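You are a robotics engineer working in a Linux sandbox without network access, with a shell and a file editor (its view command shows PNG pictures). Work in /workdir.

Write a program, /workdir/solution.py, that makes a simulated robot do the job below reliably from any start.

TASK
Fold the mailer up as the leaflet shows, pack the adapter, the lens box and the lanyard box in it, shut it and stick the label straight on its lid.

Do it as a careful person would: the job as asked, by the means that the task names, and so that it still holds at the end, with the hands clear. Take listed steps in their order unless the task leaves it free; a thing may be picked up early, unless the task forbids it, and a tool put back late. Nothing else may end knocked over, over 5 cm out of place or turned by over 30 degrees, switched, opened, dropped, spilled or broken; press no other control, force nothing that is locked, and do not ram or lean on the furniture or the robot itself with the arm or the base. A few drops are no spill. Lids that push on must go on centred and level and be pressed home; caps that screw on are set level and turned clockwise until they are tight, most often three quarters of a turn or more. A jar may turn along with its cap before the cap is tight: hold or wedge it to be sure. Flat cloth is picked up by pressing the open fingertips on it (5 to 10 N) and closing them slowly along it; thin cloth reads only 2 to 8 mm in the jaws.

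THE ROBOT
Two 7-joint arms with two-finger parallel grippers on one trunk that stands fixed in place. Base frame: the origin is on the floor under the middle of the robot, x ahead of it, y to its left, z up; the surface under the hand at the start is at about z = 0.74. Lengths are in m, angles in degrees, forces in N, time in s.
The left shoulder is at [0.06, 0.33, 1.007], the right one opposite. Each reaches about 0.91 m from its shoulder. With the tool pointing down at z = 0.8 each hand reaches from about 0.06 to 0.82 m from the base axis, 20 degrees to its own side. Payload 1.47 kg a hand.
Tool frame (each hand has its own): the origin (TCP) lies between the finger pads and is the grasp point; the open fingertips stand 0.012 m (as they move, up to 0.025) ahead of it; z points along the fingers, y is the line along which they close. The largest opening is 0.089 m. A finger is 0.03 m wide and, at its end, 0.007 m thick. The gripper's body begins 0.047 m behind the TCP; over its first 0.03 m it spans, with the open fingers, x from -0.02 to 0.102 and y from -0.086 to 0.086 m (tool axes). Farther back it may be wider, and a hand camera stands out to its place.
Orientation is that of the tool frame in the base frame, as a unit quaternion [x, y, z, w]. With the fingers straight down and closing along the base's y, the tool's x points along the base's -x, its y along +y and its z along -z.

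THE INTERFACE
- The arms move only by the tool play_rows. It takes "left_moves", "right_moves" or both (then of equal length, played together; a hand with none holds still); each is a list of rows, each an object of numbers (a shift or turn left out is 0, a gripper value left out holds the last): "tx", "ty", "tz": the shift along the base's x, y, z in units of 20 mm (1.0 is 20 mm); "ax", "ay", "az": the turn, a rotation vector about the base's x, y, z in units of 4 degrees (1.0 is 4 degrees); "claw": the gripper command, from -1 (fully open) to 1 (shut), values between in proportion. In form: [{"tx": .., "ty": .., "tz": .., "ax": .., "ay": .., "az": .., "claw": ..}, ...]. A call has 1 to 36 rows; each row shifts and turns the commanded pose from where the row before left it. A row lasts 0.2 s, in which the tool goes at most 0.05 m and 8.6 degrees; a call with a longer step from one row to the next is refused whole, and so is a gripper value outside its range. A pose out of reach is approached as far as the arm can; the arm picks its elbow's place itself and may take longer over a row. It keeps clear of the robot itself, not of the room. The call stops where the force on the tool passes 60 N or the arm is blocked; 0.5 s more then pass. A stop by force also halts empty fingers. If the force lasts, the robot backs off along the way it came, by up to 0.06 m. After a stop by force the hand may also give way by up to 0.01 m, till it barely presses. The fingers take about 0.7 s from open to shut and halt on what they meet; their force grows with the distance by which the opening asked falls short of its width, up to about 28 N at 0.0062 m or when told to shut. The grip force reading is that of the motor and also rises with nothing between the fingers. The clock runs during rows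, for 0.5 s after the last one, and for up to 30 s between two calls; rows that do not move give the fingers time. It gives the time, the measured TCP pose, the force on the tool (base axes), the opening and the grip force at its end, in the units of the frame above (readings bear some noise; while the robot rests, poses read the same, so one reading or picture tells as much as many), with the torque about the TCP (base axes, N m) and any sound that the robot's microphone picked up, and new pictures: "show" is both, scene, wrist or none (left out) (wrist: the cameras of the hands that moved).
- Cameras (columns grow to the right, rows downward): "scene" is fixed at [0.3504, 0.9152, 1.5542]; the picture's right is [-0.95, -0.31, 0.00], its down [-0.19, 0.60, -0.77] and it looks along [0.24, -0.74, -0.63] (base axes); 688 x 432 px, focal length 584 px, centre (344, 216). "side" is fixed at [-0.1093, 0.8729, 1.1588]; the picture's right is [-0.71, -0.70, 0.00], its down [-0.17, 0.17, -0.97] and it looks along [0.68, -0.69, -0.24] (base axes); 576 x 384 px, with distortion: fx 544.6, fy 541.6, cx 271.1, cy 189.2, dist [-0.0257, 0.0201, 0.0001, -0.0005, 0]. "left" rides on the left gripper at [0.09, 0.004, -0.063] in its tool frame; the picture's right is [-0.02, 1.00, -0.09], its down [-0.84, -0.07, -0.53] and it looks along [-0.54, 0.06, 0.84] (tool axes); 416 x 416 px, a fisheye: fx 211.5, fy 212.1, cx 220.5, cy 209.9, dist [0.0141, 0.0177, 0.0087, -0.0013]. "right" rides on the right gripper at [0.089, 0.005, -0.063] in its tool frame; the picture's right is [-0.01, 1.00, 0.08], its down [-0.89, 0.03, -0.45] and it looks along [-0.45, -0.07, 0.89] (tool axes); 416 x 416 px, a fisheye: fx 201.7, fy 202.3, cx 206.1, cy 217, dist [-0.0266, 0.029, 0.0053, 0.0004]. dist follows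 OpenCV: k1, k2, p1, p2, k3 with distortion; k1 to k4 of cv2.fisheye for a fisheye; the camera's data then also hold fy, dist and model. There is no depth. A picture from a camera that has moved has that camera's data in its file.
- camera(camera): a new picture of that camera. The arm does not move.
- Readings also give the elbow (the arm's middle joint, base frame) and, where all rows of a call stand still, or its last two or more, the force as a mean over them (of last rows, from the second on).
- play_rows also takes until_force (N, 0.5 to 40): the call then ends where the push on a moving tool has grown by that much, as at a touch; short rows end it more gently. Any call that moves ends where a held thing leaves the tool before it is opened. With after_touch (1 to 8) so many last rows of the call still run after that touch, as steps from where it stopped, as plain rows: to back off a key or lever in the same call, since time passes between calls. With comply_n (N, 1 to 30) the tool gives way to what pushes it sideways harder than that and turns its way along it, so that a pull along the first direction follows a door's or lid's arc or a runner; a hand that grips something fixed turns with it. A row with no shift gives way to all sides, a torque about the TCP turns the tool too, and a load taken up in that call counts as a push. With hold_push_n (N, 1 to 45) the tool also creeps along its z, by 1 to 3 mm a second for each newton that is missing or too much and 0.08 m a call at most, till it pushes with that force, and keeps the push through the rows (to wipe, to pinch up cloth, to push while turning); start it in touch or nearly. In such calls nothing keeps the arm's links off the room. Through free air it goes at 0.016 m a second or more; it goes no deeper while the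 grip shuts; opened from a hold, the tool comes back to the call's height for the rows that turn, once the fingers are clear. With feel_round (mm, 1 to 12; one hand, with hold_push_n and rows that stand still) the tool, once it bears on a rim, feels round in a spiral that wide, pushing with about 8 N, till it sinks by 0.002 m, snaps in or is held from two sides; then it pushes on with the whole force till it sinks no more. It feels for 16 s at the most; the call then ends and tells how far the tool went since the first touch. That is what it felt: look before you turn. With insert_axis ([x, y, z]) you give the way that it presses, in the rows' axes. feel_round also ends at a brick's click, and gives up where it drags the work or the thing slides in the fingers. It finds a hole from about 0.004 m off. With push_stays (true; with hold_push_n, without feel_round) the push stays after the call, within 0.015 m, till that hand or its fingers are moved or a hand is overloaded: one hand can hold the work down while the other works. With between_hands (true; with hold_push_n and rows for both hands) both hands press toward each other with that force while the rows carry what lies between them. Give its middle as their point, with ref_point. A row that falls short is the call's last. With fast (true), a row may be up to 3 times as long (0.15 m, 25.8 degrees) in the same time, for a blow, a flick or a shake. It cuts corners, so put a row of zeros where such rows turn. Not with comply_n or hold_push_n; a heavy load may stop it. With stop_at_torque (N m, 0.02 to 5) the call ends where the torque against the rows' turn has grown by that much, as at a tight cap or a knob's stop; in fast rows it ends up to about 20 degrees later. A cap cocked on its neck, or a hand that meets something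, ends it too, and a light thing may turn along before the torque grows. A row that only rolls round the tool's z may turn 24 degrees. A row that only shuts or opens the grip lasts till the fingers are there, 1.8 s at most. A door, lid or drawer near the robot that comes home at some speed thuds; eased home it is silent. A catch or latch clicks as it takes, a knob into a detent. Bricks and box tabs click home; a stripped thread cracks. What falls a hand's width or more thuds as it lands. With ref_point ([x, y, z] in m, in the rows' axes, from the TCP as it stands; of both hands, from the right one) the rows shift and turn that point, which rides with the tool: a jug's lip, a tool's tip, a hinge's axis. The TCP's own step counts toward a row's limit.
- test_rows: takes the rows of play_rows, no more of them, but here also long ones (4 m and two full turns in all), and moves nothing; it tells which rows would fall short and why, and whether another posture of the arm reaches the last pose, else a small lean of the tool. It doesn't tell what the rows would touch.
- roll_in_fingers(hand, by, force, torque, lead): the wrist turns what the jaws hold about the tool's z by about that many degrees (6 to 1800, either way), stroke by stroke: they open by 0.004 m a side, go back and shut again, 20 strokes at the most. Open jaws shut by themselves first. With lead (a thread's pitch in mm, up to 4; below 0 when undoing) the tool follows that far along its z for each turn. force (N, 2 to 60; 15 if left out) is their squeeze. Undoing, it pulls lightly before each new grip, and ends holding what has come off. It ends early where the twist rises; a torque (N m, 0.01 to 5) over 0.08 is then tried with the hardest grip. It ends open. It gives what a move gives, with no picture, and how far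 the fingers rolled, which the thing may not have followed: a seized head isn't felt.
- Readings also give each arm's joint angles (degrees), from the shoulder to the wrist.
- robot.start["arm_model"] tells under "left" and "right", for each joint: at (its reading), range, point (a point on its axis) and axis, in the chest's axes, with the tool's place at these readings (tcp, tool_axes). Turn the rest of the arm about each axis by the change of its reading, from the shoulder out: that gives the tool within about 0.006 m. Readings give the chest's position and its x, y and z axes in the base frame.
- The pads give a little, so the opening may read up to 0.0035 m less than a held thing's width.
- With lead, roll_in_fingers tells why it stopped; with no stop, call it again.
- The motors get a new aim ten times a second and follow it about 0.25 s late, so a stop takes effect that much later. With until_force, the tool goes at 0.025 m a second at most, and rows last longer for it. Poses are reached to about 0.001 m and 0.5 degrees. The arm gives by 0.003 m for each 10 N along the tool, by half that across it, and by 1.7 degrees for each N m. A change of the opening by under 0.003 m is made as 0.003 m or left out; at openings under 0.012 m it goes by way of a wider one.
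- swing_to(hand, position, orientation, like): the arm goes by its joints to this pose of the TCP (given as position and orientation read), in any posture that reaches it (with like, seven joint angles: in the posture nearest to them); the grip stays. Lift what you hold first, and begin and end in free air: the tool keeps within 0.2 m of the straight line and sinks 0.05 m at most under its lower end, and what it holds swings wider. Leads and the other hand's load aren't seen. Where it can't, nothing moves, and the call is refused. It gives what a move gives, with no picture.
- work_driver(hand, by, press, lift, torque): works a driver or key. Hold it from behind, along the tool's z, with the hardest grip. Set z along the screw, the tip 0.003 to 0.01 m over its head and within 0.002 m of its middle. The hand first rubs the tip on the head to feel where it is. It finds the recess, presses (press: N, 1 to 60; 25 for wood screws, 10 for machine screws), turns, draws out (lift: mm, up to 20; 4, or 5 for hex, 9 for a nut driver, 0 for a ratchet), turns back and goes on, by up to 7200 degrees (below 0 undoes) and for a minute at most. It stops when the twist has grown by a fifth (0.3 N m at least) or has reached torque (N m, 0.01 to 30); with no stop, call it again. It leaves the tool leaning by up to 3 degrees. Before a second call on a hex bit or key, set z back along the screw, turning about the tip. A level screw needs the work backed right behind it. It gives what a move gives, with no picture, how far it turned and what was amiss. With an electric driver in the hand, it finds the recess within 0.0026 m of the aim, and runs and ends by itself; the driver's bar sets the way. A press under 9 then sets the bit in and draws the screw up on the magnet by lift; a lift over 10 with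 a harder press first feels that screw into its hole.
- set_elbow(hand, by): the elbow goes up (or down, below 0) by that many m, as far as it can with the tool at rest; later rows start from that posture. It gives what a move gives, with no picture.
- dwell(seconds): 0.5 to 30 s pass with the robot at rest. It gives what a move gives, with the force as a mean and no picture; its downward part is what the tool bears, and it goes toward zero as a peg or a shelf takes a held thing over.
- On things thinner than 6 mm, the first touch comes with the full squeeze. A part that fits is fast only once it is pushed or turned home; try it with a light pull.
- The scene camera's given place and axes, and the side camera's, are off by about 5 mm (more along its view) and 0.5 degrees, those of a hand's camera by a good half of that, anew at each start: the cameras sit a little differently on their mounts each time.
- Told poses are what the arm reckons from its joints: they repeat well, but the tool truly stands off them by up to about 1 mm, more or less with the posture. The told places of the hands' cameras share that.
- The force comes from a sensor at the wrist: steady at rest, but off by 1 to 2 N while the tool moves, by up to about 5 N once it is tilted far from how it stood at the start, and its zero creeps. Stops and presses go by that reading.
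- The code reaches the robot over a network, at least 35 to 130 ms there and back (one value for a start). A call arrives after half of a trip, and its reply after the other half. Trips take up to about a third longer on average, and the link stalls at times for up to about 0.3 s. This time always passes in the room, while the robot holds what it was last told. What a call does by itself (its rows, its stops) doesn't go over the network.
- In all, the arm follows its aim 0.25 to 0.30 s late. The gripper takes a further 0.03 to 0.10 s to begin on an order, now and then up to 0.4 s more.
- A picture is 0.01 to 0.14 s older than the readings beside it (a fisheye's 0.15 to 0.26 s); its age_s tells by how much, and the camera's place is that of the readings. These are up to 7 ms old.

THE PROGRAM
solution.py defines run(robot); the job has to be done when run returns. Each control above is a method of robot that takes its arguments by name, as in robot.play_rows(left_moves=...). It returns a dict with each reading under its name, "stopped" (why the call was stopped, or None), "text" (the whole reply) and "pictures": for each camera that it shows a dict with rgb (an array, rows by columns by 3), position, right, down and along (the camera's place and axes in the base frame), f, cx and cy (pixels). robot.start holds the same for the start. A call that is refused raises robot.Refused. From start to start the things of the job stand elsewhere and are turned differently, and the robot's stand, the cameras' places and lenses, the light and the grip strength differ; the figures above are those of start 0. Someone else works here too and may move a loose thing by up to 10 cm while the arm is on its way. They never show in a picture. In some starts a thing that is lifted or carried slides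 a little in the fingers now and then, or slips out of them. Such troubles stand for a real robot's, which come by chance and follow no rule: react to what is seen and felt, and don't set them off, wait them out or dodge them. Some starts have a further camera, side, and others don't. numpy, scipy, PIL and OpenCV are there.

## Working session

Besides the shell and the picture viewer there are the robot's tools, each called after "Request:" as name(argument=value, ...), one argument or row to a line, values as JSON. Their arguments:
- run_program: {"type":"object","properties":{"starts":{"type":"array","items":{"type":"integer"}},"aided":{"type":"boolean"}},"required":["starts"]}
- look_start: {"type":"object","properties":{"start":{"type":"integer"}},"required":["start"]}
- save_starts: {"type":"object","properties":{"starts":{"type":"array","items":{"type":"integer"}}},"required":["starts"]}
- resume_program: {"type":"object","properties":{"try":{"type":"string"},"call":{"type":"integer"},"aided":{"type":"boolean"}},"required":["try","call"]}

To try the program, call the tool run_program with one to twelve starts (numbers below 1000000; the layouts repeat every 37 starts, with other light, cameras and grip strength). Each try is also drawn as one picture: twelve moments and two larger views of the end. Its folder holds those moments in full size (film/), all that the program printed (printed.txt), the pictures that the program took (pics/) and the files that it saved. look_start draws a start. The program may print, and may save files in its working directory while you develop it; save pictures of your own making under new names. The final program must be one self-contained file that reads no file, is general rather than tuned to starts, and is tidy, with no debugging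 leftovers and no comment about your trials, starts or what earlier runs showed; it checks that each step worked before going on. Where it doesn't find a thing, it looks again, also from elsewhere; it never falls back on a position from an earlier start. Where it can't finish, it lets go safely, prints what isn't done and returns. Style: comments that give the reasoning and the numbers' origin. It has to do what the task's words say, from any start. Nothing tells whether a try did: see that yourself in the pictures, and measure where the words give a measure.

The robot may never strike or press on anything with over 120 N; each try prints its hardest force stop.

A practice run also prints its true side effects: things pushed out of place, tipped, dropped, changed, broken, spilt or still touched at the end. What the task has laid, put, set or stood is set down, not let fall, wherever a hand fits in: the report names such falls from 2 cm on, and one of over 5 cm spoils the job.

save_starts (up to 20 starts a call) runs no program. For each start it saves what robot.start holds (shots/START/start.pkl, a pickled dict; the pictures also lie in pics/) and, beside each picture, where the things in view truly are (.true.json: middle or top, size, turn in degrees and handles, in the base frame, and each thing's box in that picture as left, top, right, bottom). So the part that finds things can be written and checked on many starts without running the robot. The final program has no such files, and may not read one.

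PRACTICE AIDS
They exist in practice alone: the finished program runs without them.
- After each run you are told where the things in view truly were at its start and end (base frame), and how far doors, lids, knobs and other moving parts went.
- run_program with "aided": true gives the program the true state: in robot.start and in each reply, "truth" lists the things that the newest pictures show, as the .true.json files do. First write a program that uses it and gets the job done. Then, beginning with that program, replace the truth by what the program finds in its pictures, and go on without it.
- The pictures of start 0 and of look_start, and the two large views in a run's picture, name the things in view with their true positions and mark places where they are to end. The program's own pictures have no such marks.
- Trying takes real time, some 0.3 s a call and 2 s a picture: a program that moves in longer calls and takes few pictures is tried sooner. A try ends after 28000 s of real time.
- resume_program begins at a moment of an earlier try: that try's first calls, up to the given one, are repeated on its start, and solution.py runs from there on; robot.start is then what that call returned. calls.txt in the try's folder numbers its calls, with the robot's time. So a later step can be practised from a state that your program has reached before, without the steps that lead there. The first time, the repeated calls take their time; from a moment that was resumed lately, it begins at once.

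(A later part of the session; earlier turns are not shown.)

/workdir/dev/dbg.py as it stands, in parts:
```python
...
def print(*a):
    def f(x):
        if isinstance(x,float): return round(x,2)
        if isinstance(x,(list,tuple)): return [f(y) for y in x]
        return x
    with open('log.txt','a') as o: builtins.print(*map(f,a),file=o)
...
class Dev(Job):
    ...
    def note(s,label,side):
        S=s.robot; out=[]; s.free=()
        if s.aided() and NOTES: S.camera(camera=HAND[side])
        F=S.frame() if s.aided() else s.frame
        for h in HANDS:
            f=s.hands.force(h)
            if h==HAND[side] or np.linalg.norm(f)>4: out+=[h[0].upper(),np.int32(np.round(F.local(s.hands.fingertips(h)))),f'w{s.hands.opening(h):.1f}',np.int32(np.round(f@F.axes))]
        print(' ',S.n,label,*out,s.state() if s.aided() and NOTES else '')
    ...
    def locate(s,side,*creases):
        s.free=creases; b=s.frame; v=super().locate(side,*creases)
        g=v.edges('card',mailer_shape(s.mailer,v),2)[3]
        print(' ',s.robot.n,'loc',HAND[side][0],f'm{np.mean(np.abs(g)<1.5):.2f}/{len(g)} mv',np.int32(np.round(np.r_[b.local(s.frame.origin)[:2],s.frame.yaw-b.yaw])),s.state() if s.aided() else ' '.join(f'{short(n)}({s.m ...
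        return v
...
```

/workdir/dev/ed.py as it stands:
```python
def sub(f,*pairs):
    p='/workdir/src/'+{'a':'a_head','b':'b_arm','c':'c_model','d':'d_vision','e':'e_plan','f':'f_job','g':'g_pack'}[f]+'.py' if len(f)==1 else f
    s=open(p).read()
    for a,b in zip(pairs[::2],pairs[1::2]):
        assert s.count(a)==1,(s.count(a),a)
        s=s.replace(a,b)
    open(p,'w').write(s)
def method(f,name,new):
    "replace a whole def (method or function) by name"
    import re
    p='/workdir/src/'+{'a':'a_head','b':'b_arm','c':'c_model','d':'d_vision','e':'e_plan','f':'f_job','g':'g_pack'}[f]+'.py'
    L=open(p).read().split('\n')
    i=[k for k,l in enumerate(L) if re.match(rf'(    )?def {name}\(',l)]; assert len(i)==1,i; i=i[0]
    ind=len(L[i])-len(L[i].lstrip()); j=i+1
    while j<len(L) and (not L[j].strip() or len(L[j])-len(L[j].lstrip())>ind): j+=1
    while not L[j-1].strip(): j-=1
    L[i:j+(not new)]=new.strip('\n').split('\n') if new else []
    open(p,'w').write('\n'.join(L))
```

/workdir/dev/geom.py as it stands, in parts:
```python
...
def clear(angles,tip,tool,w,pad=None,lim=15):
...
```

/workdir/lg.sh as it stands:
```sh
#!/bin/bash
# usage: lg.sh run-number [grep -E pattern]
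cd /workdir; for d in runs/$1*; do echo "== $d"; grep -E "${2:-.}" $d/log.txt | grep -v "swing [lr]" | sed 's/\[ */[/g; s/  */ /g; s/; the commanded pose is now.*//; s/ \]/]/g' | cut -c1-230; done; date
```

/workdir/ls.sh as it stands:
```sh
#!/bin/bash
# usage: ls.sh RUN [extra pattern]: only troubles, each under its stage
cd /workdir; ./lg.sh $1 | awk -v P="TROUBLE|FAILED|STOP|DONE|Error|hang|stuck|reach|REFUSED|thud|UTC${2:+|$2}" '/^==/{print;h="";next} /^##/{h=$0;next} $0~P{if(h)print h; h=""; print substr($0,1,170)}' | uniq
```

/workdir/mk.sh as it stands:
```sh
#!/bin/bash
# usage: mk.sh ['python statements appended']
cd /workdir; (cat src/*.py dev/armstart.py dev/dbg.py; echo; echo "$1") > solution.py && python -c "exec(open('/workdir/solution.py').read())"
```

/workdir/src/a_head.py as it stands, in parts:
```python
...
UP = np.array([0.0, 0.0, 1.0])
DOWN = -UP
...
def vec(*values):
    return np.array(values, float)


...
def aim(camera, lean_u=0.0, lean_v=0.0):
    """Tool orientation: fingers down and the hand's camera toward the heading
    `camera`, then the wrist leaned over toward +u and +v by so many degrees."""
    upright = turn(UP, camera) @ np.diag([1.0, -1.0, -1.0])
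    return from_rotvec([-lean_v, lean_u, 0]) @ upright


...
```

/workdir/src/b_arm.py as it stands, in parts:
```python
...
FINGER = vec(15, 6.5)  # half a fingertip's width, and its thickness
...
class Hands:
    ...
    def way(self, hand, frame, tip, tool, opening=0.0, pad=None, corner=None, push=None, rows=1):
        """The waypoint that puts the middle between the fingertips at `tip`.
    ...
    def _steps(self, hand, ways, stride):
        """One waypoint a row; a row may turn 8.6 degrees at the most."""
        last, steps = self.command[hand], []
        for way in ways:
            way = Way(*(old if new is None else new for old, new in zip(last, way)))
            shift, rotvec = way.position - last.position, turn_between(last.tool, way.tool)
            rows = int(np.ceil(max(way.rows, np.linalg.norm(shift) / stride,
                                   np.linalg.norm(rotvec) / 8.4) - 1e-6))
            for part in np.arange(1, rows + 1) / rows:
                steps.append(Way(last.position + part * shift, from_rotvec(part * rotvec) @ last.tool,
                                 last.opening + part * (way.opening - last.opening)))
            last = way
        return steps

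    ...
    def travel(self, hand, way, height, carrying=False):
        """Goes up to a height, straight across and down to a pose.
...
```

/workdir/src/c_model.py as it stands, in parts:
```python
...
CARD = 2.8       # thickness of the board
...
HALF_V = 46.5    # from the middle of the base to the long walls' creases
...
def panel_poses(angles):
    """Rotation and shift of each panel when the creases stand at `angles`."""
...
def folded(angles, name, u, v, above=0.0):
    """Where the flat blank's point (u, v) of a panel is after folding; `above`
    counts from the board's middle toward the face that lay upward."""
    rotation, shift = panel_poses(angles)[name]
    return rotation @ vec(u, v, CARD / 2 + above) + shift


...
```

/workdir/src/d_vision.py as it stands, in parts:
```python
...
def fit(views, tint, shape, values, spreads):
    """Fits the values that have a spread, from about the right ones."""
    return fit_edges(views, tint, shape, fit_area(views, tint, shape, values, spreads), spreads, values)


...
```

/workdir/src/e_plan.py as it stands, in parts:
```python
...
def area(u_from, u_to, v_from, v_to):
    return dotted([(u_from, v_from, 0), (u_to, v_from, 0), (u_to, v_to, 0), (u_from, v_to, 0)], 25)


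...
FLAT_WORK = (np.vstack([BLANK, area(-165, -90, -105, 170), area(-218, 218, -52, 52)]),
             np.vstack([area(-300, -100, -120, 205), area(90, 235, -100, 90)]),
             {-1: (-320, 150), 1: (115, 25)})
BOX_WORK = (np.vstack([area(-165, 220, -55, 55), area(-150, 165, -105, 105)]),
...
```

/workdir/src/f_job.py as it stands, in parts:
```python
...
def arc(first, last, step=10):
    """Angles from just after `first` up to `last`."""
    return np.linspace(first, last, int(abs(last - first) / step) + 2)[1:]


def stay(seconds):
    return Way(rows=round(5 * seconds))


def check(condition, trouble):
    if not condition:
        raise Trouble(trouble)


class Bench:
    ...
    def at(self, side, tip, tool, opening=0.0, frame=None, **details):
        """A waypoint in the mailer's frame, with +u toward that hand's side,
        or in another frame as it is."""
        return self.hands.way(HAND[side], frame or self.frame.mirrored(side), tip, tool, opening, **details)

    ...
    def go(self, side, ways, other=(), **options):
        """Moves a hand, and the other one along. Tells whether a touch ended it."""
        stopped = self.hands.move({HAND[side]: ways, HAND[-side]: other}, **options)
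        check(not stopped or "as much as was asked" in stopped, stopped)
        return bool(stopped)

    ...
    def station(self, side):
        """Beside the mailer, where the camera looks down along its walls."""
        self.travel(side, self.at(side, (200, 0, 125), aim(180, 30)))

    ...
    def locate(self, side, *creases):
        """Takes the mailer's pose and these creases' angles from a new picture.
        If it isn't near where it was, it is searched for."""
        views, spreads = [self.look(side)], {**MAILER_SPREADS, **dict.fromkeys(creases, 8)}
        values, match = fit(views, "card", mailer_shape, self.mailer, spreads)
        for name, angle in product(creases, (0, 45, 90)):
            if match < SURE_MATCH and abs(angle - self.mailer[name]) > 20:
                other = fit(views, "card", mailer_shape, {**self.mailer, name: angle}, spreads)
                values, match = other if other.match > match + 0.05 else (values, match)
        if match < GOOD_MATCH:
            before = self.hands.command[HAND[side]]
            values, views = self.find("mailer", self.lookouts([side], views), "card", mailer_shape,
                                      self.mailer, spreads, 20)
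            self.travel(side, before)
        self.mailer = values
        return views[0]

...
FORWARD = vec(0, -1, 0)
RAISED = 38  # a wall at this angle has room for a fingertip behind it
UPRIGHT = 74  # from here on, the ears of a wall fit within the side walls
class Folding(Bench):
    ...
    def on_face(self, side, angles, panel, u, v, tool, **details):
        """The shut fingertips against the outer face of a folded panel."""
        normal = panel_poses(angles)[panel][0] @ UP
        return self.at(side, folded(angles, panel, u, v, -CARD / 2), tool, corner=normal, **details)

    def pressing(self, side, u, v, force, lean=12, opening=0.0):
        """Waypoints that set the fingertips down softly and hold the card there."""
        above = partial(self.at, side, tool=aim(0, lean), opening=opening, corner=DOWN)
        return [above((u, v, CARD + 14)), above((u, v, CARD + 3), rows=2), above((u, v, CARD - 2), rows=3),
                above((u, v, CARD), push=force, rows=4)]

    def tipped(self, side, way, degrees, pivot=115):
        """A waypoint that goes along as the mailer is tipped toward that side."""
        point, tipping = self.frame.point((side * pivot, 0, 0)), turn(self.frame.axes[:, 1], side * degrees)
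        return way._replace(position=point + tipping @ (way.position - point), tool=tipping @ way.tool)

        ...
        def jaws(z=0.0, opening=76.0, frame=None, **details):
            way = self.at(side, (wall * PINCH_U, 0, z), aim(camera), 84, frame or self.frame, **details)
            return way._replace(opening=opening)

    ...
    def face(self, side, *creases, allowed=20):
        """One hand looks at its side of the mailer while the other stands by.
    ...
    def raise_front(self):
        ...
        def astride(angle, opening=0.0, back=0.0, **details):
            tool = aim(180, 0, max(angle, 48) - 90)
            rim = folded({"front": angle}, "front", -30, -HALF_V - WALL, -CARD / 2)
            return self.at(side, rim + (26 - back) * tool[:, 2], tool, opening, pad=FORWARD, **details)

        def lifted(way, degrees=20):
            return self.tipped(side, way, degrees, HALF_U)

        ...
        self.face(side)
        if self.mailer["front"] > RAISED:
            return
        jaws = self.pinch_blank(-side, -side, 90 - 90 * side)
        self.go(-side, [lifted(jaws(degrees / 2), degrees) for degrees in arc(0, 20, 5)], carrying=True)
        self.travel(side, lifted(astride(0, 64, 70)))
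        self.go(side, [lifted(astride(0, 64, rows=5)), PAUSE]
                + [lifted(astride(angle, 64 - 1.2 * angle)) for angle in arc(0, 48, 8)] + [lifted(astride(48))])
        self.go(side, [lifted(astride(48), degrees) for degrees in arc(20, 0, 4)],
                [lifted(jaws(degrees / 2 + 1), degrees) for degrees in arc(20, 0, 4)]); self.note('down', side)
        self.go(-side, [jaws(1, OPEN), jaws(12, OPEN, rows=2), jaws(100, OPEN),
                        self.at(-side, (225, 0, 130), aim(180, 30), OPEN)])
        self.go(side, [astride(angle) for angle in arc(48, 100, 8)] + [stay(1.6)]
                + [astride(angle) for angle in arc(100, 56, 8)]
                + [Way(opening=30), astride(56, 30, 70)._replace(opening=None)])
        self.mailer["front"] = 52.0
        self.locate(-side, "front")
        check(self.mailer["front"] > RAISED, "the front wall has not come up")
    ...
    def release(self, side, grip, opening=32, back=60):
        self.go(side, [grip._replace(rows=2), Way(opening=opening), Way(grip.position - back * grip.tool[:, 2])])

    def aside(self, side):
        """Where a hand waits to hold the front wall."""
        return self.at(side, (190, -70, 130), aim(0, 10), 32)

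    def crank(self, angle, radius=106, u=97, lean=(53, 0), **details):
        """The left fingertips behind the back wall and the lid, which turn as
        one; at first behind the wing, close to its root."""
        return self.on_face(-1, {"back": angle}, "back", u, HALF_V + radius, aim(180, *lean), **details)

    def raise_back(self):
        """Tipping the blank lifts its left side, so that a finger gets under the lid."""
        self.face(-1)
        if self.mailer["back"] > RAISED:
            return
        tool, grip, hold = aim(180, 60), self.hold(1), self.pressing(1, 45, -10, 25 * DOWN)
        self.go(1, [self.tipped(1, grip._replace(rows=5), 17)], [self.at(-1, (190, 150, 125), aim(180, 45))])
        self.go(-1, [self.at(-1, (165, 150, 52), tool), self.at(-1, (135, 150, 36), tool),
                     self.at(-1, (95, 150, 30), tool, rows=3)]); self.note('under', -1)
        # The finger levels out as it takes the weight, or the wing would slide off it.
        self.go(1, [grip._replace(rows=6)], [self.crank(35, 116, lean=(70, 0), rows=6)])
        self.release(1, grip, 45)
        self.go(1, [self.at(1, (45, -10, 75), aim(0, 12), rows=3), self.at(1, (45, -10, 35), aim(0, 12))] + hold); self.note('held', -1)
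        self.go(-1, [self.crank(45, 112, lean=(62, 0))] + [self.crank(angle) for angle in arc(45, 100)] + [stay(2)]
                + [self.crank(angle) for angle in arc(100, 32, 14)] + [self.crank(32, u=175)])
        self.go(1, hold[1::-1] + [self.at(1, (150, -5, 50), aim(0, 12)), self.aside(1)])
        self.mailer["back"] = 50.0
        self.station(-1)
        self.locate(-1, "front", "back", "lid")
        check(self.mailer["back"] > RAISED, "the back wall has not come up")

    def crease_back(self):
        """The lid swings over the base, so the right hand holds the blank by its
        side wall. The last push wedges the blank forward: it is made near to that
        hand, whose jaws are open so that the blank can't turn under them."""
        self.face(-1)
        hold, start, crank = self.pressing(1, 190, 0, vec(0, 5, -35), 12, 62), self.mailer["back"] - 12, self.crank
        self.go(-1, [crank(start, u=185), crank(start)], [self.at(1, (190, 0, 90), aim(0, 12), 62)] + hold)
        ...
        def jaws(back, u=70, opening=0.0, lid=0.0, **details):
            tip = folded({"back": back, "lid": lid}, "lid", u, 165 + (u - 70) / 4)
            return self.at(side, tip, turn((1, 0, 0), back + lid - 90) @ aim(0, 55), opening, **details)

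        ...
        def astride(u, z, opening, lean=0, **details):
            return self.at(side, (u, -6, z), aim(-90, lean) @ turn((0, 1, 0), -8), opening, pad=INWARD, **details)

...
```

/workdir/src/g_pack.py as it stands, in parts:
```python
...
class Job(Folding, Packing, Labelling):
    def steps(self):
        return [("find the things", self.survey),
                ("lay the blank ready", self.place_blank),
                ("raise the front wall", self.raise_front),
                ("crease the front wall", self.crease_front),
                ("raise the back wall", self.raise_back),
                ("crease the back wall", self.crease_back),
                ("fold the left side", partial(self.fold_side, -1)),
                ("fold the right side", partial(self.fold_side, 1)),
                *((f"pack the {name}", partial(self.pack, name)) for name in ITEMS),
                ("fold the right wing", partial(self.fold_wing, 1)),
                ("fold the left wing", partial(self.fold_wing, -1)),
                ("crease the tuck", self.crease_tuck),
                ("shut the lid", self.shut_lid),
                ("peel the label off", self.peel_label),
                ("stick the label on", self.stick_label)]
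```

View /workdir/tmp/a.png

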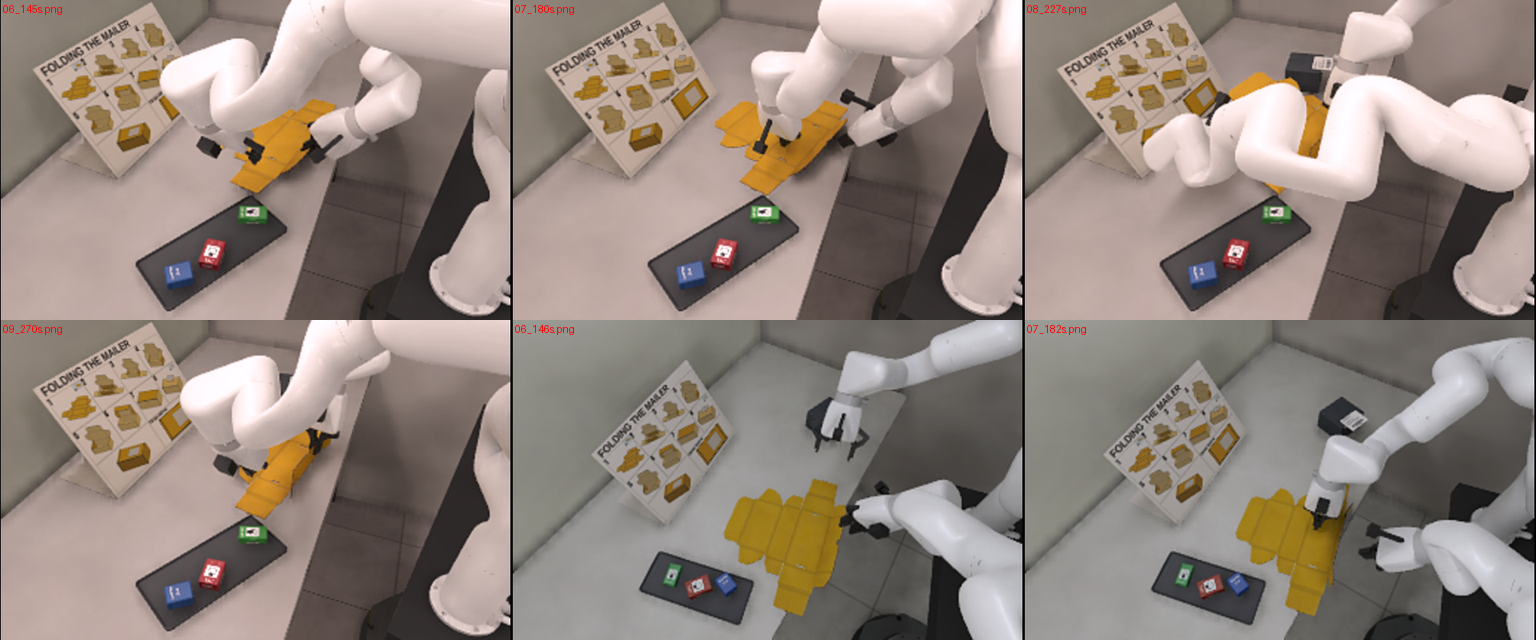

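```bash
cd /workdir/dev && python - <<'E'
exec(open('ed.py').read())
sub('b','''        """One waypoint a row; a row may turn 8.6 degrees at the most."""''','''        """One waypoint a row; a row may turn 8.6 degrees at the most. Going down
        is slow, so that the force stop acts in time if something is in the way."""''',
'''np.linalg.norm(shift) / stride,
''','''np.linalg.norm(shift) / stride, -shift[2] / 16,
''')
method('f','raise_back','''
    def raise_back(self):
        """Tipping the blank lifts its left side, so that a finger gets under the lid.
        The base is held until the lid stands steep enough not to rock it back."""
        self.face(-1)
        if self.mailer["back"] > RAISED:
            return
        tool, grip, hold = aim(180, 60), self.hold(1), self.pressing(1, 15, -8, 33 * DOWN)
        self.go(1, [self.tipped(1, grip._replace(rows=5), 17)], [self.at(-1, (190, 150, 125), aim(180, 45))])
        self.go(-1, [self.at(-1, (165, 150, 52), tool), self.at(-1, (135, 150, 36), tool),
                     self.at(-1, (95, 150, 30), tool, rows=3)])
        # The finger levels out as it takes the weight, or the wing would slide off it.
        self.go(1, [grip._replace(rows=6)], [self.crank(35, 116, lean=(70, 0), rows=6)])
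        self.release(1, grip, 45)
        self.go(1, [self.at(1, (15, -8, 75), aim(0, 12), rows=3)] + hold); self.note('held', -1)
        for most in (108, 116, 122):
            self.go(-1, [self.crank(45, 112, lean=(62, 0))] + [self.crank(angle) for angle in arc(45, most)] + [stay(3)]); self.note('up', -1)
            self.go(-1, [self.crank(angle) for angle in arc(most, 32, 14)] + [self.crank(32, u=175)])
            self.mailer["back"] = 50.0
            self.station(-1)
            self.locate(-1, "front", "back", "lid")
            if self.mailer["back"] > RAISED + 4:
                break
            self.go(-1, [self.crank(25, u=185), self.crank(25, lean=(62, 0))])
        self.go(1, hold[1::-1] + [self.at(1, (150, -5, 50), aim(0, 12)), self.aside(1)])
        check(self.mailer["back"] > RAISED, "the back wall has not come up")
''')
sub('f','RAISED = 38 ','RAISED = 42 ',
'''        self.go(side, [lifted(astride(48), degrees) for degrees in arc(20, 0, 4)],
                [lifted(jaws(degrees / 2 + 1), degrees) for degrees in arc(20, 0, 4)]); self.note('down', side)''',
'''        self.go(side, [lifted(astride(48), degrees) for degrees in arc(20, 0, 2.5)],
                [lifted(jaws(degrees / 2 + 1), degrees) for degrees in arc(20, 0, 2.5)]); self.note('down', side)''')
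E
cd ..; ./lg.sh 072_start3 | head -24 | cut -c1-150;  ./mk.sh 'FIRST=4;LOAD="/workdir/runs/072_start3/state4.pkl";EXTRA=hang'
```

```text
== runs/072_start3
## 0 find the things call 0 t=0
 touch 739.82 seen 739.46 true 739.93
## 1 lay the blank ready call 40 t=71
 44 loc r m0.94/150 mv [0 1 0] d[-0.2 0.6 -0.5] t0 
 47 pinch R [203 0 0] w84.0 [1 2 4] d[0.7 1. -0.5] t0 
 51 loc r m0.97/160 mv [0 -2 1] d[0. -0.2 -0.2] t0 
 pose [492.8 15. 739.8] -89.16
## 2 raise the front wall call 52 t=93
 60 loc r m0.96/297 mv [0 -1 0] d[0.2 -0.8 -0.1] t0 F(0) B(-2) lid(2) 
 64 loc l m0.94/156 mv [-1 0 0] d[-0.4 -1.3 -0.2] t0 
 67 pinch L [-204 0 1] w84.0 [0 -1 5] d[-0.4 -1.3 -0.2] t0 
 73 down R [-30 -65 23] w4.8 [0 3 0] d[-0.4 2.7 0.8] t1 F=43 
 77 loc l m0.98/293 mv [1 -4 -1] d[-0. 0.1 -0.4] t0 F=48(47) 
## 3 crease the front wall call 77 t=141
 83 loc r m0.94/298 mv [0 0 0] d[0. 0.3 -0.4] t0 F(48) B(-1) lid(2) 
 91 pressed L [-31 23 8] w0.0 [1 4 32] R [33 -23 20] w0.0 [-4 -2 14] d[-2.1 -2.7 -2.4] t0 F=147 LFE=-29 RFE=-29 
 98 loc r m0.86/290 mv [0 -1 2] d[-0.1 0.2 -0.5] t0 LFE=-13 RFE=-13 F(84) 
## 4 raise the back wall call 98 t=190
 104 loc l m0.89/292 mv [0 -1 0] d[0.2 -0.4 -0.5] t0 F(83) B(-0) lid(1) 
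 108 under L [-100 147 30] w0.0 [0 0 0] d[-4.8 -0.3 0.5] t17 F=90 RBE=4 RO=10 
 112 held L [-104 145 52] w0.0 [-1 0 -2] R [28 -10 5] w0.0 [0 2 23] d[-1.8 -2.3 0.5] t0 B=30 LW=16 lid=7 
 118 loc l m0.85/266 mv [1 -7 6] d[-0.6 -1. -0.3] t0 LW=8 F(82) B(37) lid(-2) 
TROUBLE Trouble('the back wall has not come up')
```

Request:
resume_program(
  try="072_start3",
  call=98,
  aided=true,
)

```text
start 3: the program ran to its end; ended at 431 s after 133 calls; force stops 0; side effects: none; picture: runs/073_start3/film.png
truly, at the start (base frame, m): mailer middle [0.532, 0.009, 0.741], turned -115.0 degrees; adapter middle [0.497, 0.399, 0.756], turned 119.0 degrees; mailer inside top [0.535, 0.008, 0.743], turned -115.0 degrees; lens box middle [0.401, 0.361, 0.755], turned 22.0 degrees; lanyard box middle [0.597, 0.384, 0.752], turned -85.0 degrees; label middle [0.628, -0.334, 0.815], turned -52.0 degrees; mailer right front ear middle [0.418, -0.058, 0.741], turned to -0.0 degrees (shut 90.0, open 0.0); mailer right outer wall middle [0.479, -0.101, 0.741], turned to -0.0 degrees (shut 90.0, open 0.0); mailer right wall top middle [0.466, -0.131, 0.741], turned to -0.0 degrees (shut 90.0, open 0.0); mailer front wall middle [0.464, 0.042, 0.741], turned to 0.0 degrees (shut 90.0, open 0.0); mailer right inner wall middle [0.452, -0.159, 0.741], turned to -0.0 degrees (shut 90.0, open 0.0); mailer right back ear middle [0.552, -0.122, 0.741], turned to 0.0 degrees (shut 90.0, open 0.0); mailer back wall middle [0.6, -0.023, 0.741], turned to -0.0 degrees (shut 90.0, open 0.0); picking tray middle [0.505, 0.377, 0.744], turned -78.0 degrees; mailer right lid wing middle [0.623, -0.147, 0.741], turned to 0.0 degrees (shut 90.0, open 0.0); mailer left front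 ear middle [0.512, 0.14, 0.741], turned to -0.0 degrees (shut 90.0, open 0.0)
truly, at the end (base frame, m): mailer middle [0.487, 0.013, 0.741], turned -89.0 degrees; adapter middle [0.497, 0.399, 0.756], turned 119.0 degrees; mailer inside top [0.491, 0.013, 0.743], turned -89.0 degrees; lens box middle [0.401, 0.361, 0.755], turned 22.0 degrees; lanyard box middle [0.597, 0.384, 0.752], turned -85.0 degrees; label middle [0.628, -0.334, 0.815], turned -52.0 degrees; mailer left inner wall middle [0.484, 0.199, 0.742], turned to -0.0 degrees (shut 90.0, open 0.0); mailer right front ear middle [0.435, -0.098, 0.768], turned to -12.9 degrees (shut 90.0, open 0.0); picking tray middle [0.505, 0.377, 0.744], turned -78.0 degrees; mailer left wall top middle [0.484, 0.168, 0.742], turned to -0.1 degrees (shut 90.0, open 0.0); mailer left lid wing middle [0.605, 0.112, 0.814], turned to 43.8 degrees (shut 90.0, open 0.0); mailer right inner wall middle [0.49, -0.174, 0.741], turned to 0.1 degrees (shut 90.0, open 0.0); mailer left front ear middle [0.431, 0.121, 0.768], turned to -12.8 degrees (shut 90.0, open 0.0); mailer right wall top middle [0.489, -0.142, 0.741], turned to 0.3 degrees (shut 90.0, open 0.0); mailer left outer wall middle [0.485, 0.135, 0.741], turned to 0.4 degrees (shut 90.0, open 0.0); mailer left back ear middle [0.553, 0.124, 0.758], turned to 1.2 degrees (shut 90.0, open 0.0)
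truly, parts that move: mailer right front ear turns from 90 (shut) to 0 (open) degrees: -0 at the start, -29.1 to -0 on the way, -12.9 at the end; mailer right outer wall turns from 90 (shut) to 0 (open) degrees: -0 at the start, -0.8 to 11.2 on the way, -0.2 at the end; mailer right wall top turns from 90 (shut) to 0 (open) degrees: -0 at the start, -0.5 to 3.4 on the way, 0.3 at the end; mailer front wall turns from 90 (shut) to 0 (open) degrees: 0 at the start, 0 to 147.3 on the way, 84.4 at the end; mailer right inner wall turns from 90 (shut) to 0 (open) degrees: -0 at the start, -0.9 to 2.5 on the way, 0.1 at the end; mailer right back ear turns from 90 (shut) to 0 (open) degrees: 0 at the start, -0.7 to 4.8 on the way, -0.7 at the end; mailer back wall turns from 90 (shut) to 0 (open) degrees: -0 at the start, -0 to 93.2 on the way, 51.3 at the end; mailer right lid wing turns from 90 (shut) to 0 (open) degrees: 0 at the start, -0.7 to 0 on the way, -0.7 at the end
```

```bash
cd /workdir && ./ls.sh 073 ' up |held|pressed|home|ears|wing|down'
```

```text
== runs/073_start3
## 4 raise the back wall call 98 t=190
 111 held L [-103 148 53] w0.0 [-1 1 -2] R [-3 -8 5] w0.0 [1 -2 34] d[-2.9 -0.2 -0.6] t0 B=29 LW=16 lid=8 
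 113 up L [-94 42 117] w0.0 [-7 9 0] R [-4 -5 5] w0.0 [5 -11 38] d[-4.1 5.4 -7.6] t0 B=91 LW=34 tuck=-6 
 121 up L [-90 41 115] w0.0 [-8 11 7] R [-3 -3 5] w0.0 [6 -13 39] d[-1.9 4.7 -13.8] t0 B=89 LW=30 lid=10 
 129 up L [-90 38 107] w0.0 [-5 8 8] R [-3 2 5] w0.0 [6 -9 35] d[-5. 5.1 -20.1] t0 B=93 LW=25 lid=8 
## 5 crease the back wall call 135 t=274
 155 pressed L [57 -1 18] w0.0 [0 0 0] R [175 -3 4] w69.6 [0 -1 27] d[-0.9 -1. -0.6] t0 
 [157] STOP stopped in row 4 (right hand): the held thing left the tool
TROUBLE Trouble('the back wall does not stay up')
 184 pressed L [57 -2 17] w0.0 [0 0 0] R [176 -3 4] w68.4 [-1 -2 28] d[0.3 -2. -0.2] t0 B=51 
 [186] STOP stopped in row 5 (right hand): the held thing left the tool
TROUBLE Trouble('the back wall does not stay up')
 211 pressed L [57 -2 17] w0.0 [0 0 0] R [177 -1 5] w68.9 [-1 -2 28] d[0.5 -1.3 -0.2] t0 B=51 
 [213] STOP stopped in row 5 (right hand): the held thing left the tool
TROUBLE Trouble('the back wall does not stay up')
FAILED Trouble('the back wall does not stay up')
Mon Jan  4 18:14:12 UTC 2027
```

```bash
cd /workdir && awk '/def crank/,/def begin_side/' runs/066_start0/solution.py | cut -c1-200; ./lg.sh 073 'loc' | head -8 | cut -c1-150; ./lg.sh 067 'pressed|held|##' | tail -22 | cut -c1-150; cat dev/geom.py | head -60
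```

```text
    def crank(self, angle, radius=178, u=55, lean=(53, 0), **details):
        """The left fingertips behind the back wall, lid and tuck, which turn as one."""
        return self.on_face(-1, {"back": angle}, "back", u, HALF_V + radius, aim(180, *lean), **details)

    def raise_back(self):
        """Tipping the blank lifts its left side, so that a finger gets under the tuck."""
        tool, grip, hold = aim(180, 53), self.hold(1), self.pressing(1, 45, -20, 30)
        self.go(1, [self.tipped(1, grip._replace(rows=5), 17)], [self.at(-1, (190, 160, 130), aim(180, 40)),
                                                                self.at(-1, (150, 225, 100), tool)])
        self.go(-1, [self.at(-1, (125, 225, 18), tool), self.at(-1, (58, 225, 18), tool, rows=3)]); self.note('under', -1)
        # The finger levels out as it takes the weight, or the tuck would slide off it.
        self.go(1, [grip._replace(rows=6)], [self.crank(17, u=42, lean=(72, 0), rows=6)])
        self.release(1, grip)
        self.go(1, [self.at(1, (45, -15, 75), aim(0, 12), rows=3)] + hold); self.note('held', -1)
        self.go(-1, [self.crank(30, u=48, lean=(64, 0))] + [self.crank(angle) for angle in arc(35, 95)] + [stay(2)]
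                + [self.crank(angle) for angle in arc(95, 30, 14)] + [self.crank(30, u=170)])
        self.go(1, hold[1::-1] + [self.at(1, (170, 0, 40), aim(0, -2))])
        self.mailer["back"] = 42.0
        self.station(-1)
        self.locate(-1, "front", "back", "lid")
        check(self.mailer["back"] > 25, "the back wall has not come up")

    def crease_back(self):
        """The lid swings over the base, so the right hand holds the blank down by its side wall."""
        hold, start, crank = self.pressing(1, 200, 0, 30, -2), self.mailer["back"] - 10, self.crank
        self.go(-1, [crank(start, u=190), crank(start)], hold)
        self.go(-1, [crank(angle) for angle in arc(start, 92)]
                + [crank(110, 170, 50, (50, 18)), crank(125, 140, 45, (40, 25)),
                   crank(132, 100, 40, (30, 25)), crank(136, 50, 35, (20, 25)),
                   crank(142, 50, 35, (20, 25), push=vec(0, -9, -33), rows=3), stay(4)]); self.note('pressed', -1)
        self.go(-1, [crank(136, 50, 35, (20, 25), rows=2), crank(110, 52, 45, (35, 30)),
                     self.at(-1, (70, 90, 70), aim(180, 45, 30)), self.at(-1, (110, 150, 90), aim(180, 45, 15)),
                     self.at(-1, (190, 110, 110), aim(180, 35))])
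        self.go(1, hold[1::-1] + [self.at(1, (200, 0, 90), aim(0)), self.aside(1)])
        self.mailer.update(back=82.0, lid=0.0)
        self.station(-1)
        self.locate(-1, "front", "back", "lid")
        check(self.mailer["back"] > 72, "the back wall does not stay up")

    def begin_side(self, side):
== runs/073_start3
 104 loc l m0.89/293 mv [0 0 0] d[0.1 -0.3 -0.6] t0 F(83) B(-1) lid(1) 
 118 loc l m0.79/177 mv [3 -2 7] d[-0.7 -1.3 0.2] t0 B=34(34) F=84(83) lid=1(2) 
 126 loc l m0.81/194 mv [-1 -2 14] d[-1.2 -0.1 -0.1] t0 B=35(37) F=84(82) LW=14 lid=1(-2) 
 134 loc l m0.71/197 mv [0 -3 20] d[-1.9 -0.5 -0.2] t0 B=49(52) F=84(-24) LW=16 lid=1(-2) 
 141 loc l m0.76/224 mv [-2 -3 0] d[-0.3 -0.8 -0.2] t0 LW=16 F(82) B(50) lid(-1) 
 151 loc l m0.77/223 mv [1 -1 0] d[-0.9 -0. -0.6] t0 LW=16 F(83) B(49) lid(-2) 
 163 loc l m0.74/243 mv [0 -3 0] d[-0.7 -0.9 -0.3] t0 LW=44 F(83) B(39) lid(-4) 
== runs/067_start0
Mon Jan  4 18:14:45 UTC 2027
"design-time clearance checks"
import sys
for f in ('a_head','b_arm','c_model'): exec(open(f'/workdir/src/{f}.py').read())
def _box(x0,x1,y0,y1,z0,z1,st=3):
    g=[np.linspace(a,b,int(abs(b-a)/st)+2) for a,b in((x0,x1),(y0,y1),(z0,z1))]
    P=np.stack(np.meshgrid(*g,indexing='ij'),-1); m=np.ones(P.shape[:3],bool); m[1:-1,1:-1,1:-1]=False
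    return P[m]
def _link(a,b,hx,r):
    return np.vstack([_box(-hx,hx,p[0]-r,p[0]+r,p[1]-r,p[1]+r,4) for p in np.linspace(a,b,10)])
def gripper(w):
    zt=finger_length(w); G={}; h=w/2
    el=(51+35*(w/OPEN)**0.8-5, -44-26*w/OPEN)
    for s,n in((1,'+'),(-1,'-')):
        G['finger'+n]=np.vstack([_box(-15,15,h,h+6.5,zt-12,zt),_box(-15.5,15.5,h,h+12.5,zt-42,zt-12)])*[1,s,1]
        G['link'+n]=np.vstack([_link((h+8,zt-46),(h+22,zt-62),13,5),_link((h+8,zt-46),(20,-85),13,5),_link((h+22,zt-62),el,7,5),_link(el,(45,-88),7,5)])*[1,s,1]
    B=_box(-1,1,-51,51,-145,-42,4); B=_box(-30,30,-51,51,-145,-42,4); B[:,0]*=(22+15*(-42-B[:,2])/103)/30; G['body']=B
    a,z=np.meshgrid(np.arange(0,360,6),np.arange(-290,-144,4)); G['wrist']=np.stack([42*cos(a),42*sin(a),z],-1).reshape(-1,3)
    G['cam']=np.vstack([_box(-13,13,-13,13,-13,13)@turn((0,1,0),30)+[97,4,-74]]+[_box(-4,4,-4,4,-4,4)+p for p in np.linspace([35,4,-125],[90,4,-80],12)])
    G['box']=_box(-57,-32,-17,17,-122,-82)
    return G
def poly_dist(P,poly):
    A=poly[:,:2];B=np.roll(A,-1,0);p=P[:,None,:2];d=B-A
    t=np.clip(((p-A)*d).sum(-1)/(d*d).sum(-1),0,1); e=np.linalg.norm(p-A-t[...,None]*d,axis=-1).min(1)
    c=((A[:,1]>p[...,1])!=(B[:,1]>p[...,1]))&(p[...,0]<A[:,0]+(p[...,1]-A[:,1])*d[:,0]/np.where(d[:,1]==0,1e-9,d[:,1]))
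    e[c.sum(1)%2==1]=0
    return np.hypot(e,np.maximum(np.abs(P[:,2]-CARD/2)-CARD/2,0))
def place(tip,tool,w,pad=None):
    side=0 if pad is None else np.sign(np.array(pad)@tool[:,1])
    p=np.array(tip)-tool@vec(0,side*w/2,finger_length(w))
    return {k:v@tool.T+p for k,v in gripper(w).items()}
def clear(angles,tip,tool,w,pad=None,lim=15):
    G=place(tip,tool,w,pad); poses=panel_poses(angles); out=[]
    for k,P in G.items():
        if P[:,2].min()<lim: out.append((P[:,2].min(),k,'table'))
        for n,pn in PANELS.items():
            R,t=poses[n]; Q=(P-t)@R; Q=Q[np.abs(Q[:,2])<lim+3]
            if len(Q):
                d=poly_dist(Q,pn.outline).min()
                if d<lim: out.append((d,k,n))
    return ', '.join(f'{k}/{n} {d:.0f}' for d,k,n in sorted(out))
np.set_printoptions(precision=1,suppress=True,linewidth=200)
def pdist(angles,name,G):
    R,t=panel_poses(angles)[name]; Q=(np.vstack(list(G.values()))-t)@R; Q=Q[np.abs(Q[:,2])<10]
    return poly_dist(Q,PANELS[name].outline).min() if len(Q) else 9
def sweep(angles,name,wps,step=1,n=8,lim=8):
    "pushes panel `name` along the waypoints (tip,tool,w)"
    angles=dict(angles); last=wps[0]
    for wp in wps:
        for t in np.linspace(0,1,n+1)[1:]:
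            tip=np.array(last[0])*(1-t)+np.array(wp[0])*t; tool=from_rotvec(t*turn_between(last[1],wp[1]))@last[1]; w=last[2]*(1-t)+wp[2]*t
            G=place(tip,tool,w); k=0
            while pdist(angles,name,G)<0.4 and k<60: angles[name]=angles.get(name,0)+step; k+=1
        last=wp; print(wp[0],name,angles.get(name,0),'|',clear(angles,*wp,lim=lim))
    return angles
```

```bash
cd /workdir/dev && cat > /tmp/t.py <<'E'
exec(open('/workdir/dev/geom.py').read())
def ck(angle,radius,u,lean,B=None):
    A={'back':angle,'front':85}; tool=aim(180,*lean); n=panel_poses(A)['back'][0]@UP
    tip=folded(A,'back',u,HALF_V+radius,-CARD/2)-tool[:,:2]@(np.clip(10*(n@tool[:,:2]),-1,1)*FINGER)
    w=tip-270*tool[:,2]
    print(angle,radius,u,lean,'wrist',w,'reach',int(np.linalg.norm([555+w[1]-60,-15+w[0]-330,740+w[2]-1007])),int(np.linalg.norm([540+w[1]-60,-150+w[0]-330,740+w[2]-1007])),clear(A,tip,tool,0,lim=8))
for a in [(17,160,45,(72,-10)),(30,160,48,(64,-10)),(45,160,55,(53,-5)),(70,160,55,(53,0)),(95,160,55,(53,0)),(110,160,50,(50,8)),(122,150,45,(42,12)),(126,120,35,(32,14)),(129,95,15,(28,14)),(132,70,-25,(25,12)),(136,50,-45,(25,10)),(136,50,-45,(28,5))]: ck(*a)
E
python /tmp/t.py; cd ..; ./lg.sh 066_start3 'pressed|held|##|loc' | tail -8 | cut -c1-170
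```

```text
17 160 45 (72, -10) wrist [305.6 172.3 113.8] reach 685 692 body/right wing 0, finger+/tuck 0, finger-/tuck 0, link-/right wing 0, finger-/lid 2, link-/lid 5
30 160 48 (64, -10) wrist [296.5 155.8 182.7] reach 658 667 finger+/tuck 0, finger-/tuck 0, finger-/lid 2, body/right wing 5, link-/right wing 7
45 160 55 (53, -5) wrist [279.6 147.4 263.7] reach 645 658 finger+/tuck 0, finger-/tuck 0, finger-/lid 2, finger-/right wing 7
70 160 55 (53, 0) wrist [279.7 109.  301.8] reach 608 623 finger-/lid 0, finger-/tuck 0, finger-/right wing 1, finger+/tuck 1
95 160 55 (53, 0) wrist [264.3  40.4 331.7] reach 545 567 finger-/tuck 0, finger+/tuck 6, link-/tuck 8
110 160 50 (50, 8) wrist [246.1  33.4 334.1] reach 541 568 finger-/tuck 0, finger+/tuck 6
122 150 45 (42, 12) wrist [212.7  26.9 333.3] reach 542 576 finger-/tuck 0, finger-/lid 2, finger+/lid 5, finger+/tuck 5
126 120 35 (32, 14) wrist [163.5  46.4 327. ] reach 574 617 finger-/lid 0, finger+/lid 4
129 95 15 (28, 14) wrist [126.8  57.7 312.3] reach 595 644 finger-/lid 0, finger+/lid 4
132 70 -25 (25, 12) wrist [ 74.4  62.1 298.3] reach 620 677 finger-/lid 0, finger+/lid 4, finger+/back 7, finger-/back 8
136 50 -45 (25, 10) wrist [ 54.7  63.9 283.1] reach 629 690 finger-/back 0, finger+/back 4, finger-/lid 6
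136 50 -45 (28, 5) wrist [ 68.2  40.9 281. ] reach 603 664 finger-/back 0, finger+/back 4, finger-/lid 4
## 7 fold the right side call 166 t=317
 174 loc r m0.75/190 mv [-4 -6 -4] d[0.8 -0.7 -0.2] t0 LI=99 LT=80 RFE=-8 
 177 loc r m0.77/149 mv [0 -2 1] d[0.5 -2.4 0.5] t2 B=64(63) F=91(90) LI=99 LT=80 lid=16(18) 
 180 loc r m0.82/141 mv [-1 2 0] d[-0.2 1. -0.3] t0 B=64(64) F=89(87) LI=99 LT=80 
 189 loc r m0.84/172 mv [0 0 0] d[-0.4 0.8 -0.3] t0 B=60(61) F=89(87) LI=99 LT=80 
 197 loc r m0.82/185 mv [0 0 0] d[-0.6 0.6 -0.2] t0 B=61(62) F=88(87) LI=99 LT=80 RI=1(-2) RT=1(1) 
 209 loc r m0.86/139 mv [0 -1 0] d[-0. 0.7 -0.2] t0 B=61(63) F=89(88) LI=99 LT=80 RI=84 
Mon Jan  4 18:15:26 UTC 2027
```

```bash
cd /workdir/dev && python - <<'E'
exec(open('ed.py').read())
method('f','crank','''
    def crank(self, angle, radius=162, u=55, lean=(53, -3), **details):
        """The left fingertips behind the back wall, lid and tuck, which turn as one."""
        return self.on_face(-1, {"back": angle}, "back", u, HALF_V + radius, aim(180, *lean), **details)
''')
method('f','raise_back','''
    def raise_back(self):
        """Tipping the blank lifts its left side, so that a finger gets under the tuck.
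        It stays there afterwards, or the lid's weight might rock the blank back."""
        tool, grip, hold = aim(180, 53, -5), self.hold(1), self.pressing(1, 45, -16, 30 * DOWN)
        self.go(1, [self.tipped(1, grip._replace(rows=5), 17)],
                [self.at(-1, (190, 160, 130), aim(180, 40)), self.at(-1, (150, 218, 100), tool)])
        self.go(-1, [self.at(-1, (125, 218, 18), tool), self.at(-1, (58, 218, 18), tool, rows=3)])
        # The finger levels out as it takes the weight, or the tuck would slide off it.
        self.go(1, [grip._replace(rows=6)], [self.crank(17, 170, 42, (72, -5), rows=6)])
        self.release(1, grip)
        self.go(1, [self.at(1, (45, -12, 75), aim(0, 12), rows=3)] + hold); self.note('held', -1)
        self.go(-1, [self.crank(30, 166, 48, (64, -5))] + [self.crank(angle) for angle in arc(35, 95)] + [stay(3)]); self.note('up', -1)
        self.go(-1, [self.crank(angle) for angle in arc(95, 32, 14)])
        self.go(1, hold[1::-1] + [self.at(1, (150, -5, 50), aim(0, 12))])
        self.mailer["back"] = 42.0
        self.station(1)
        self.locate(1, "back", "lid")
        check(self.mailer["back"] > 28, "the back wall has not come up")
''')
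method('f','crease_back','''
    def fold_back(self):
        """The lid swings over the base, so the right hand holds the blank by its
        side wall. The last push wedges the blank forward: it is made near to that
        hand, whose jaws are open so that the blank can't turn under them."""
        crank = self.crank
        self.face(-1)
        if self.mailer["back"] < 30:
            self.raise_back()
        else:
            self.go(-1, [crank(self.mailer["back"] - 12, u=u) for u in (185, 55)])
        hold = self.pressing(1, 190, 0, vec(0, 5, -35), 12, 62)
        self.travel(1, self.at(1, (190, 0, 100), aim(0, 12), 62), 120)
        self.go(1, hold); self.note('held', -1)
        self.go(-1, [crank(angle) for angle in arc(self.mailer["back"] - 12, 95)]
                + [crank(110, 160, 50, (50, 8)), crank(122, 150, 45, (42, 12)), crank(129, 95, 15, (28, 14)),
                   crank(132, 70, -25, (25, 12)), crank(136, 50, -45, (27, 7)),
                   crank(142, 50, -45, (27, 7), push=vec(0, -9, -30), rows=3), stay(4)]); self.note('pressed', -1)
        self.go(-1, [crank(136, 50, -45, (27, 7), rows=2), self.at(-1, (-25, 70, 55), aim(180, 38, 5), rows=3),
                     self.at(-1, (30, 130, 70), aim(180, 45), rows=3), self.at(-1, (190, 130, 100), aim(180, 35))])
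        self.go(1, hold[1::-1] + [self.at(1, (200, 0, 90), aim(0, 12), 62), self.aside(1)])
        self.mailer.update(back=82.0, lid=0.0)
        self.station(-1)
        self.locate(-1, "back", "lid")
        check(self.mailer["back"] > UPRIGHT, "the back wall does not stay up")
''')
sub('f','''                values, match = other if other.match > match + 0.05 else (values, match)
''','''                if other.match > match + 0.05 and covered(other.values) > covered(values):
                    values, match = other
''','''        values, match = fit(views, "card", mailer_shape, self.mailer, spreads)
''','''        values, match = fit(views, "card", mailer_shape, self.mailer, spreads)
        covered = partial(cover, views, "card", mailer_shape)
''','RAISED = 42 ','RAISED = 38 ')
sub('g','''                ("raise the back wall", self.raise_back),
                ("crease the back wall", self.crease_back),
''','''                ("fold the back wall", self.fold_back),
                ("x", lambda: None),
''')
sub('e','np.vstack([area(-300, -100, -120, 205), area(90','np.vstack([area(-300, -100, -120, 205), area(-220, -60, 205, 245), area(90',
'{-1: (-320, 150), 1','{-1: (-305, 190), 1')
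E
python mock.py 4 4 0 11 24; cd ..; ./mk.sh 'FIRST=4;LOAD="/workdir/runs/072_start3/state4.pkl";EXTRA=hang'
```

```text
0 [555, -15, -90] 88 
11 [555, 135, -90] 92 
24 [525, -150, -90] 87 
```

Request:
resume_program(
  try="072_start3",
  call=98,
  aided=true,
)

```text
start 3: the program ran to its end; ended at 669 s after 258 calls; force stops 0; side effects: none; picture: runs/074_start3/film.png
truly, at the start (base frame, m): mailer middle [0.532, 0.009, 0.741], turned -115.0 degrees; adapter middle [0.497, 0.399, 0.756], turned 119.0 degrees; mailer inside top [0.535, 0.008, 0.743], turned -115.0 degrees; lens box middle [0.401, 0.361, 0.755], turned 22.0 degrees; lanyard box middle [0.597, 0.384, 0.752], turned -85.0 degrees; label middle [0.628, -0.334, 0.815], turned -52.0 degrees; mailer right front ear middle [0.418, -0.058, 0.741], turned to -0.0 degrees (shut 90.0, open 0.0); mailer right outer wall middle [0.479, -0.101, 0.741], turned to -0.0 degrees (shut 90.0, open 0.0); mailer right wall top middle [0.466, -0.131, 0.741], turned to -0.0 degrees (shut 90.0, open 0.0); mailer front wall middle [0.464, 0.042, 0.741], turned to 0.0 degrees (shut 90.0, open 0.0); mailer right inner wall middle [0.452, -0.159, 0.741], turned to -0.0 degrees (shut 90.0, open 0.0); mailer right back ear middle [0.552, -0.122, 0.741], turned to 0.0 degrees (shut 90.0, open 0.0); mailer back wall middle [0.6, -0.023, 0.741], turned to -0.0 degrees (shut 90.0, open 0.0); picking tray middle [0.505, 0.377, 0.744], turned -78.0 degrees; mailer right lid wing middle [0.623, -0.147, 0.741], turned to 0.0 degrees (shut 90.0, open 0.0); mailer left front ear middle [0.512, 0.14, 0.741], turned to -0.0 degrees (shut 90.0, open 0.0)
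truly, at the end (base frame, m): mailer middle [0.482, 0.012, 0.741], turned -91.0 degrees; adapter middle [0.497, 0.399, 0.756], turned 119.0 degrees; mailer inside top [0.486, 0.012, 0.743], turned -91.0 degrees; lens box middle [0.401, 0.361, 0.755], turned 22.0 degrees; lanyard box middle [0.597, 0.384, 0.752], turned -85.0 degrees; label middle [0.628, -0.334, 0.815], turned -52.0 degrees; mailer right lid wing middle [0.541, -0.092, 0.843], turned to -1.0 degrees (shut 90.0, open 0.0); mailer tuck flap middle [0.553, 0.01, 0.913], turned to -0.1 degrees (shut 90.0, open 0.0); mailer right back ear middle [0.53, -0.099, 0.768], turned to -0.5 degrees (shut 90.0, open 0.0); mailer lid middle [0.543, 0.01, 0.843], turned to 1.1 degrees (shut 90.0, open 0.0); mailer right inner wall middle [0.478, -0.174, 0.743], turned to 1.1 degrees (shut 90.0, open 0.0); mailer right wall top middle [0.478, -0.143, 0.742], turned to 1.1 degrees (shut 90.0, open 0.0); mailer right outer wall middle [0.479, -0.111, 0.741], turned to 0.4 degrees (shut 90.0, open 0.0); mailer right front ear middle [0.426, -0.096, 0.768], turned to -12.7 degrees (shut 90.0, open 0.0); mailer left inner wall middle [0.486, 0.162, 0.793], turned to 2.4 degrees (shut 90.0, open 0.0); mailer left lid wing middle [0.542, 0.113, 0.843], turned to 10.2 degrees (shut 90.0, open 0.0)
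truly, parts that move: mailer right front ear turns from 90 (shut) to 0 (open) degrees: -0 at the start, -12.9 to -0 on the way, -12.7 at the end; mailer right outer wall turns from 90 (shut) to 0 (open) degrees: -0 at the start, -0 to 11.7 on the way, 0.4 at the end; mailer right wall top turns from 90 (shut) to 0 (open) degrees: -0 at the start, -0.3 to 9 on the way, 1.1 at the end; mailer front wall turns from 90 (shut) to 0 (open) degrees: 0 at the start, 0 to 104.6 on the way, 83.9 at the end; mailer right inner wall turns from 90 (shut) to 0 (open) degrees: -0 at the start, -0 to 3.6 on the way, 1.1 at the end; mailer right back ear turns from 90 (shut) to 0 (open) degrees: 0 at the start, -9.2 to 4.2 on the way, -0.5 at the end; mailer back wall turns from 90 (shut) to 0 (open) degrees: -0 at the start, -0 to 143 on the way, 81.6 at the end; mailer right lid wing turns from 90 (shut) to 0 (open) degrees: 0 at the start, -6.3 to 4.7 on the way, -1 at the end
```

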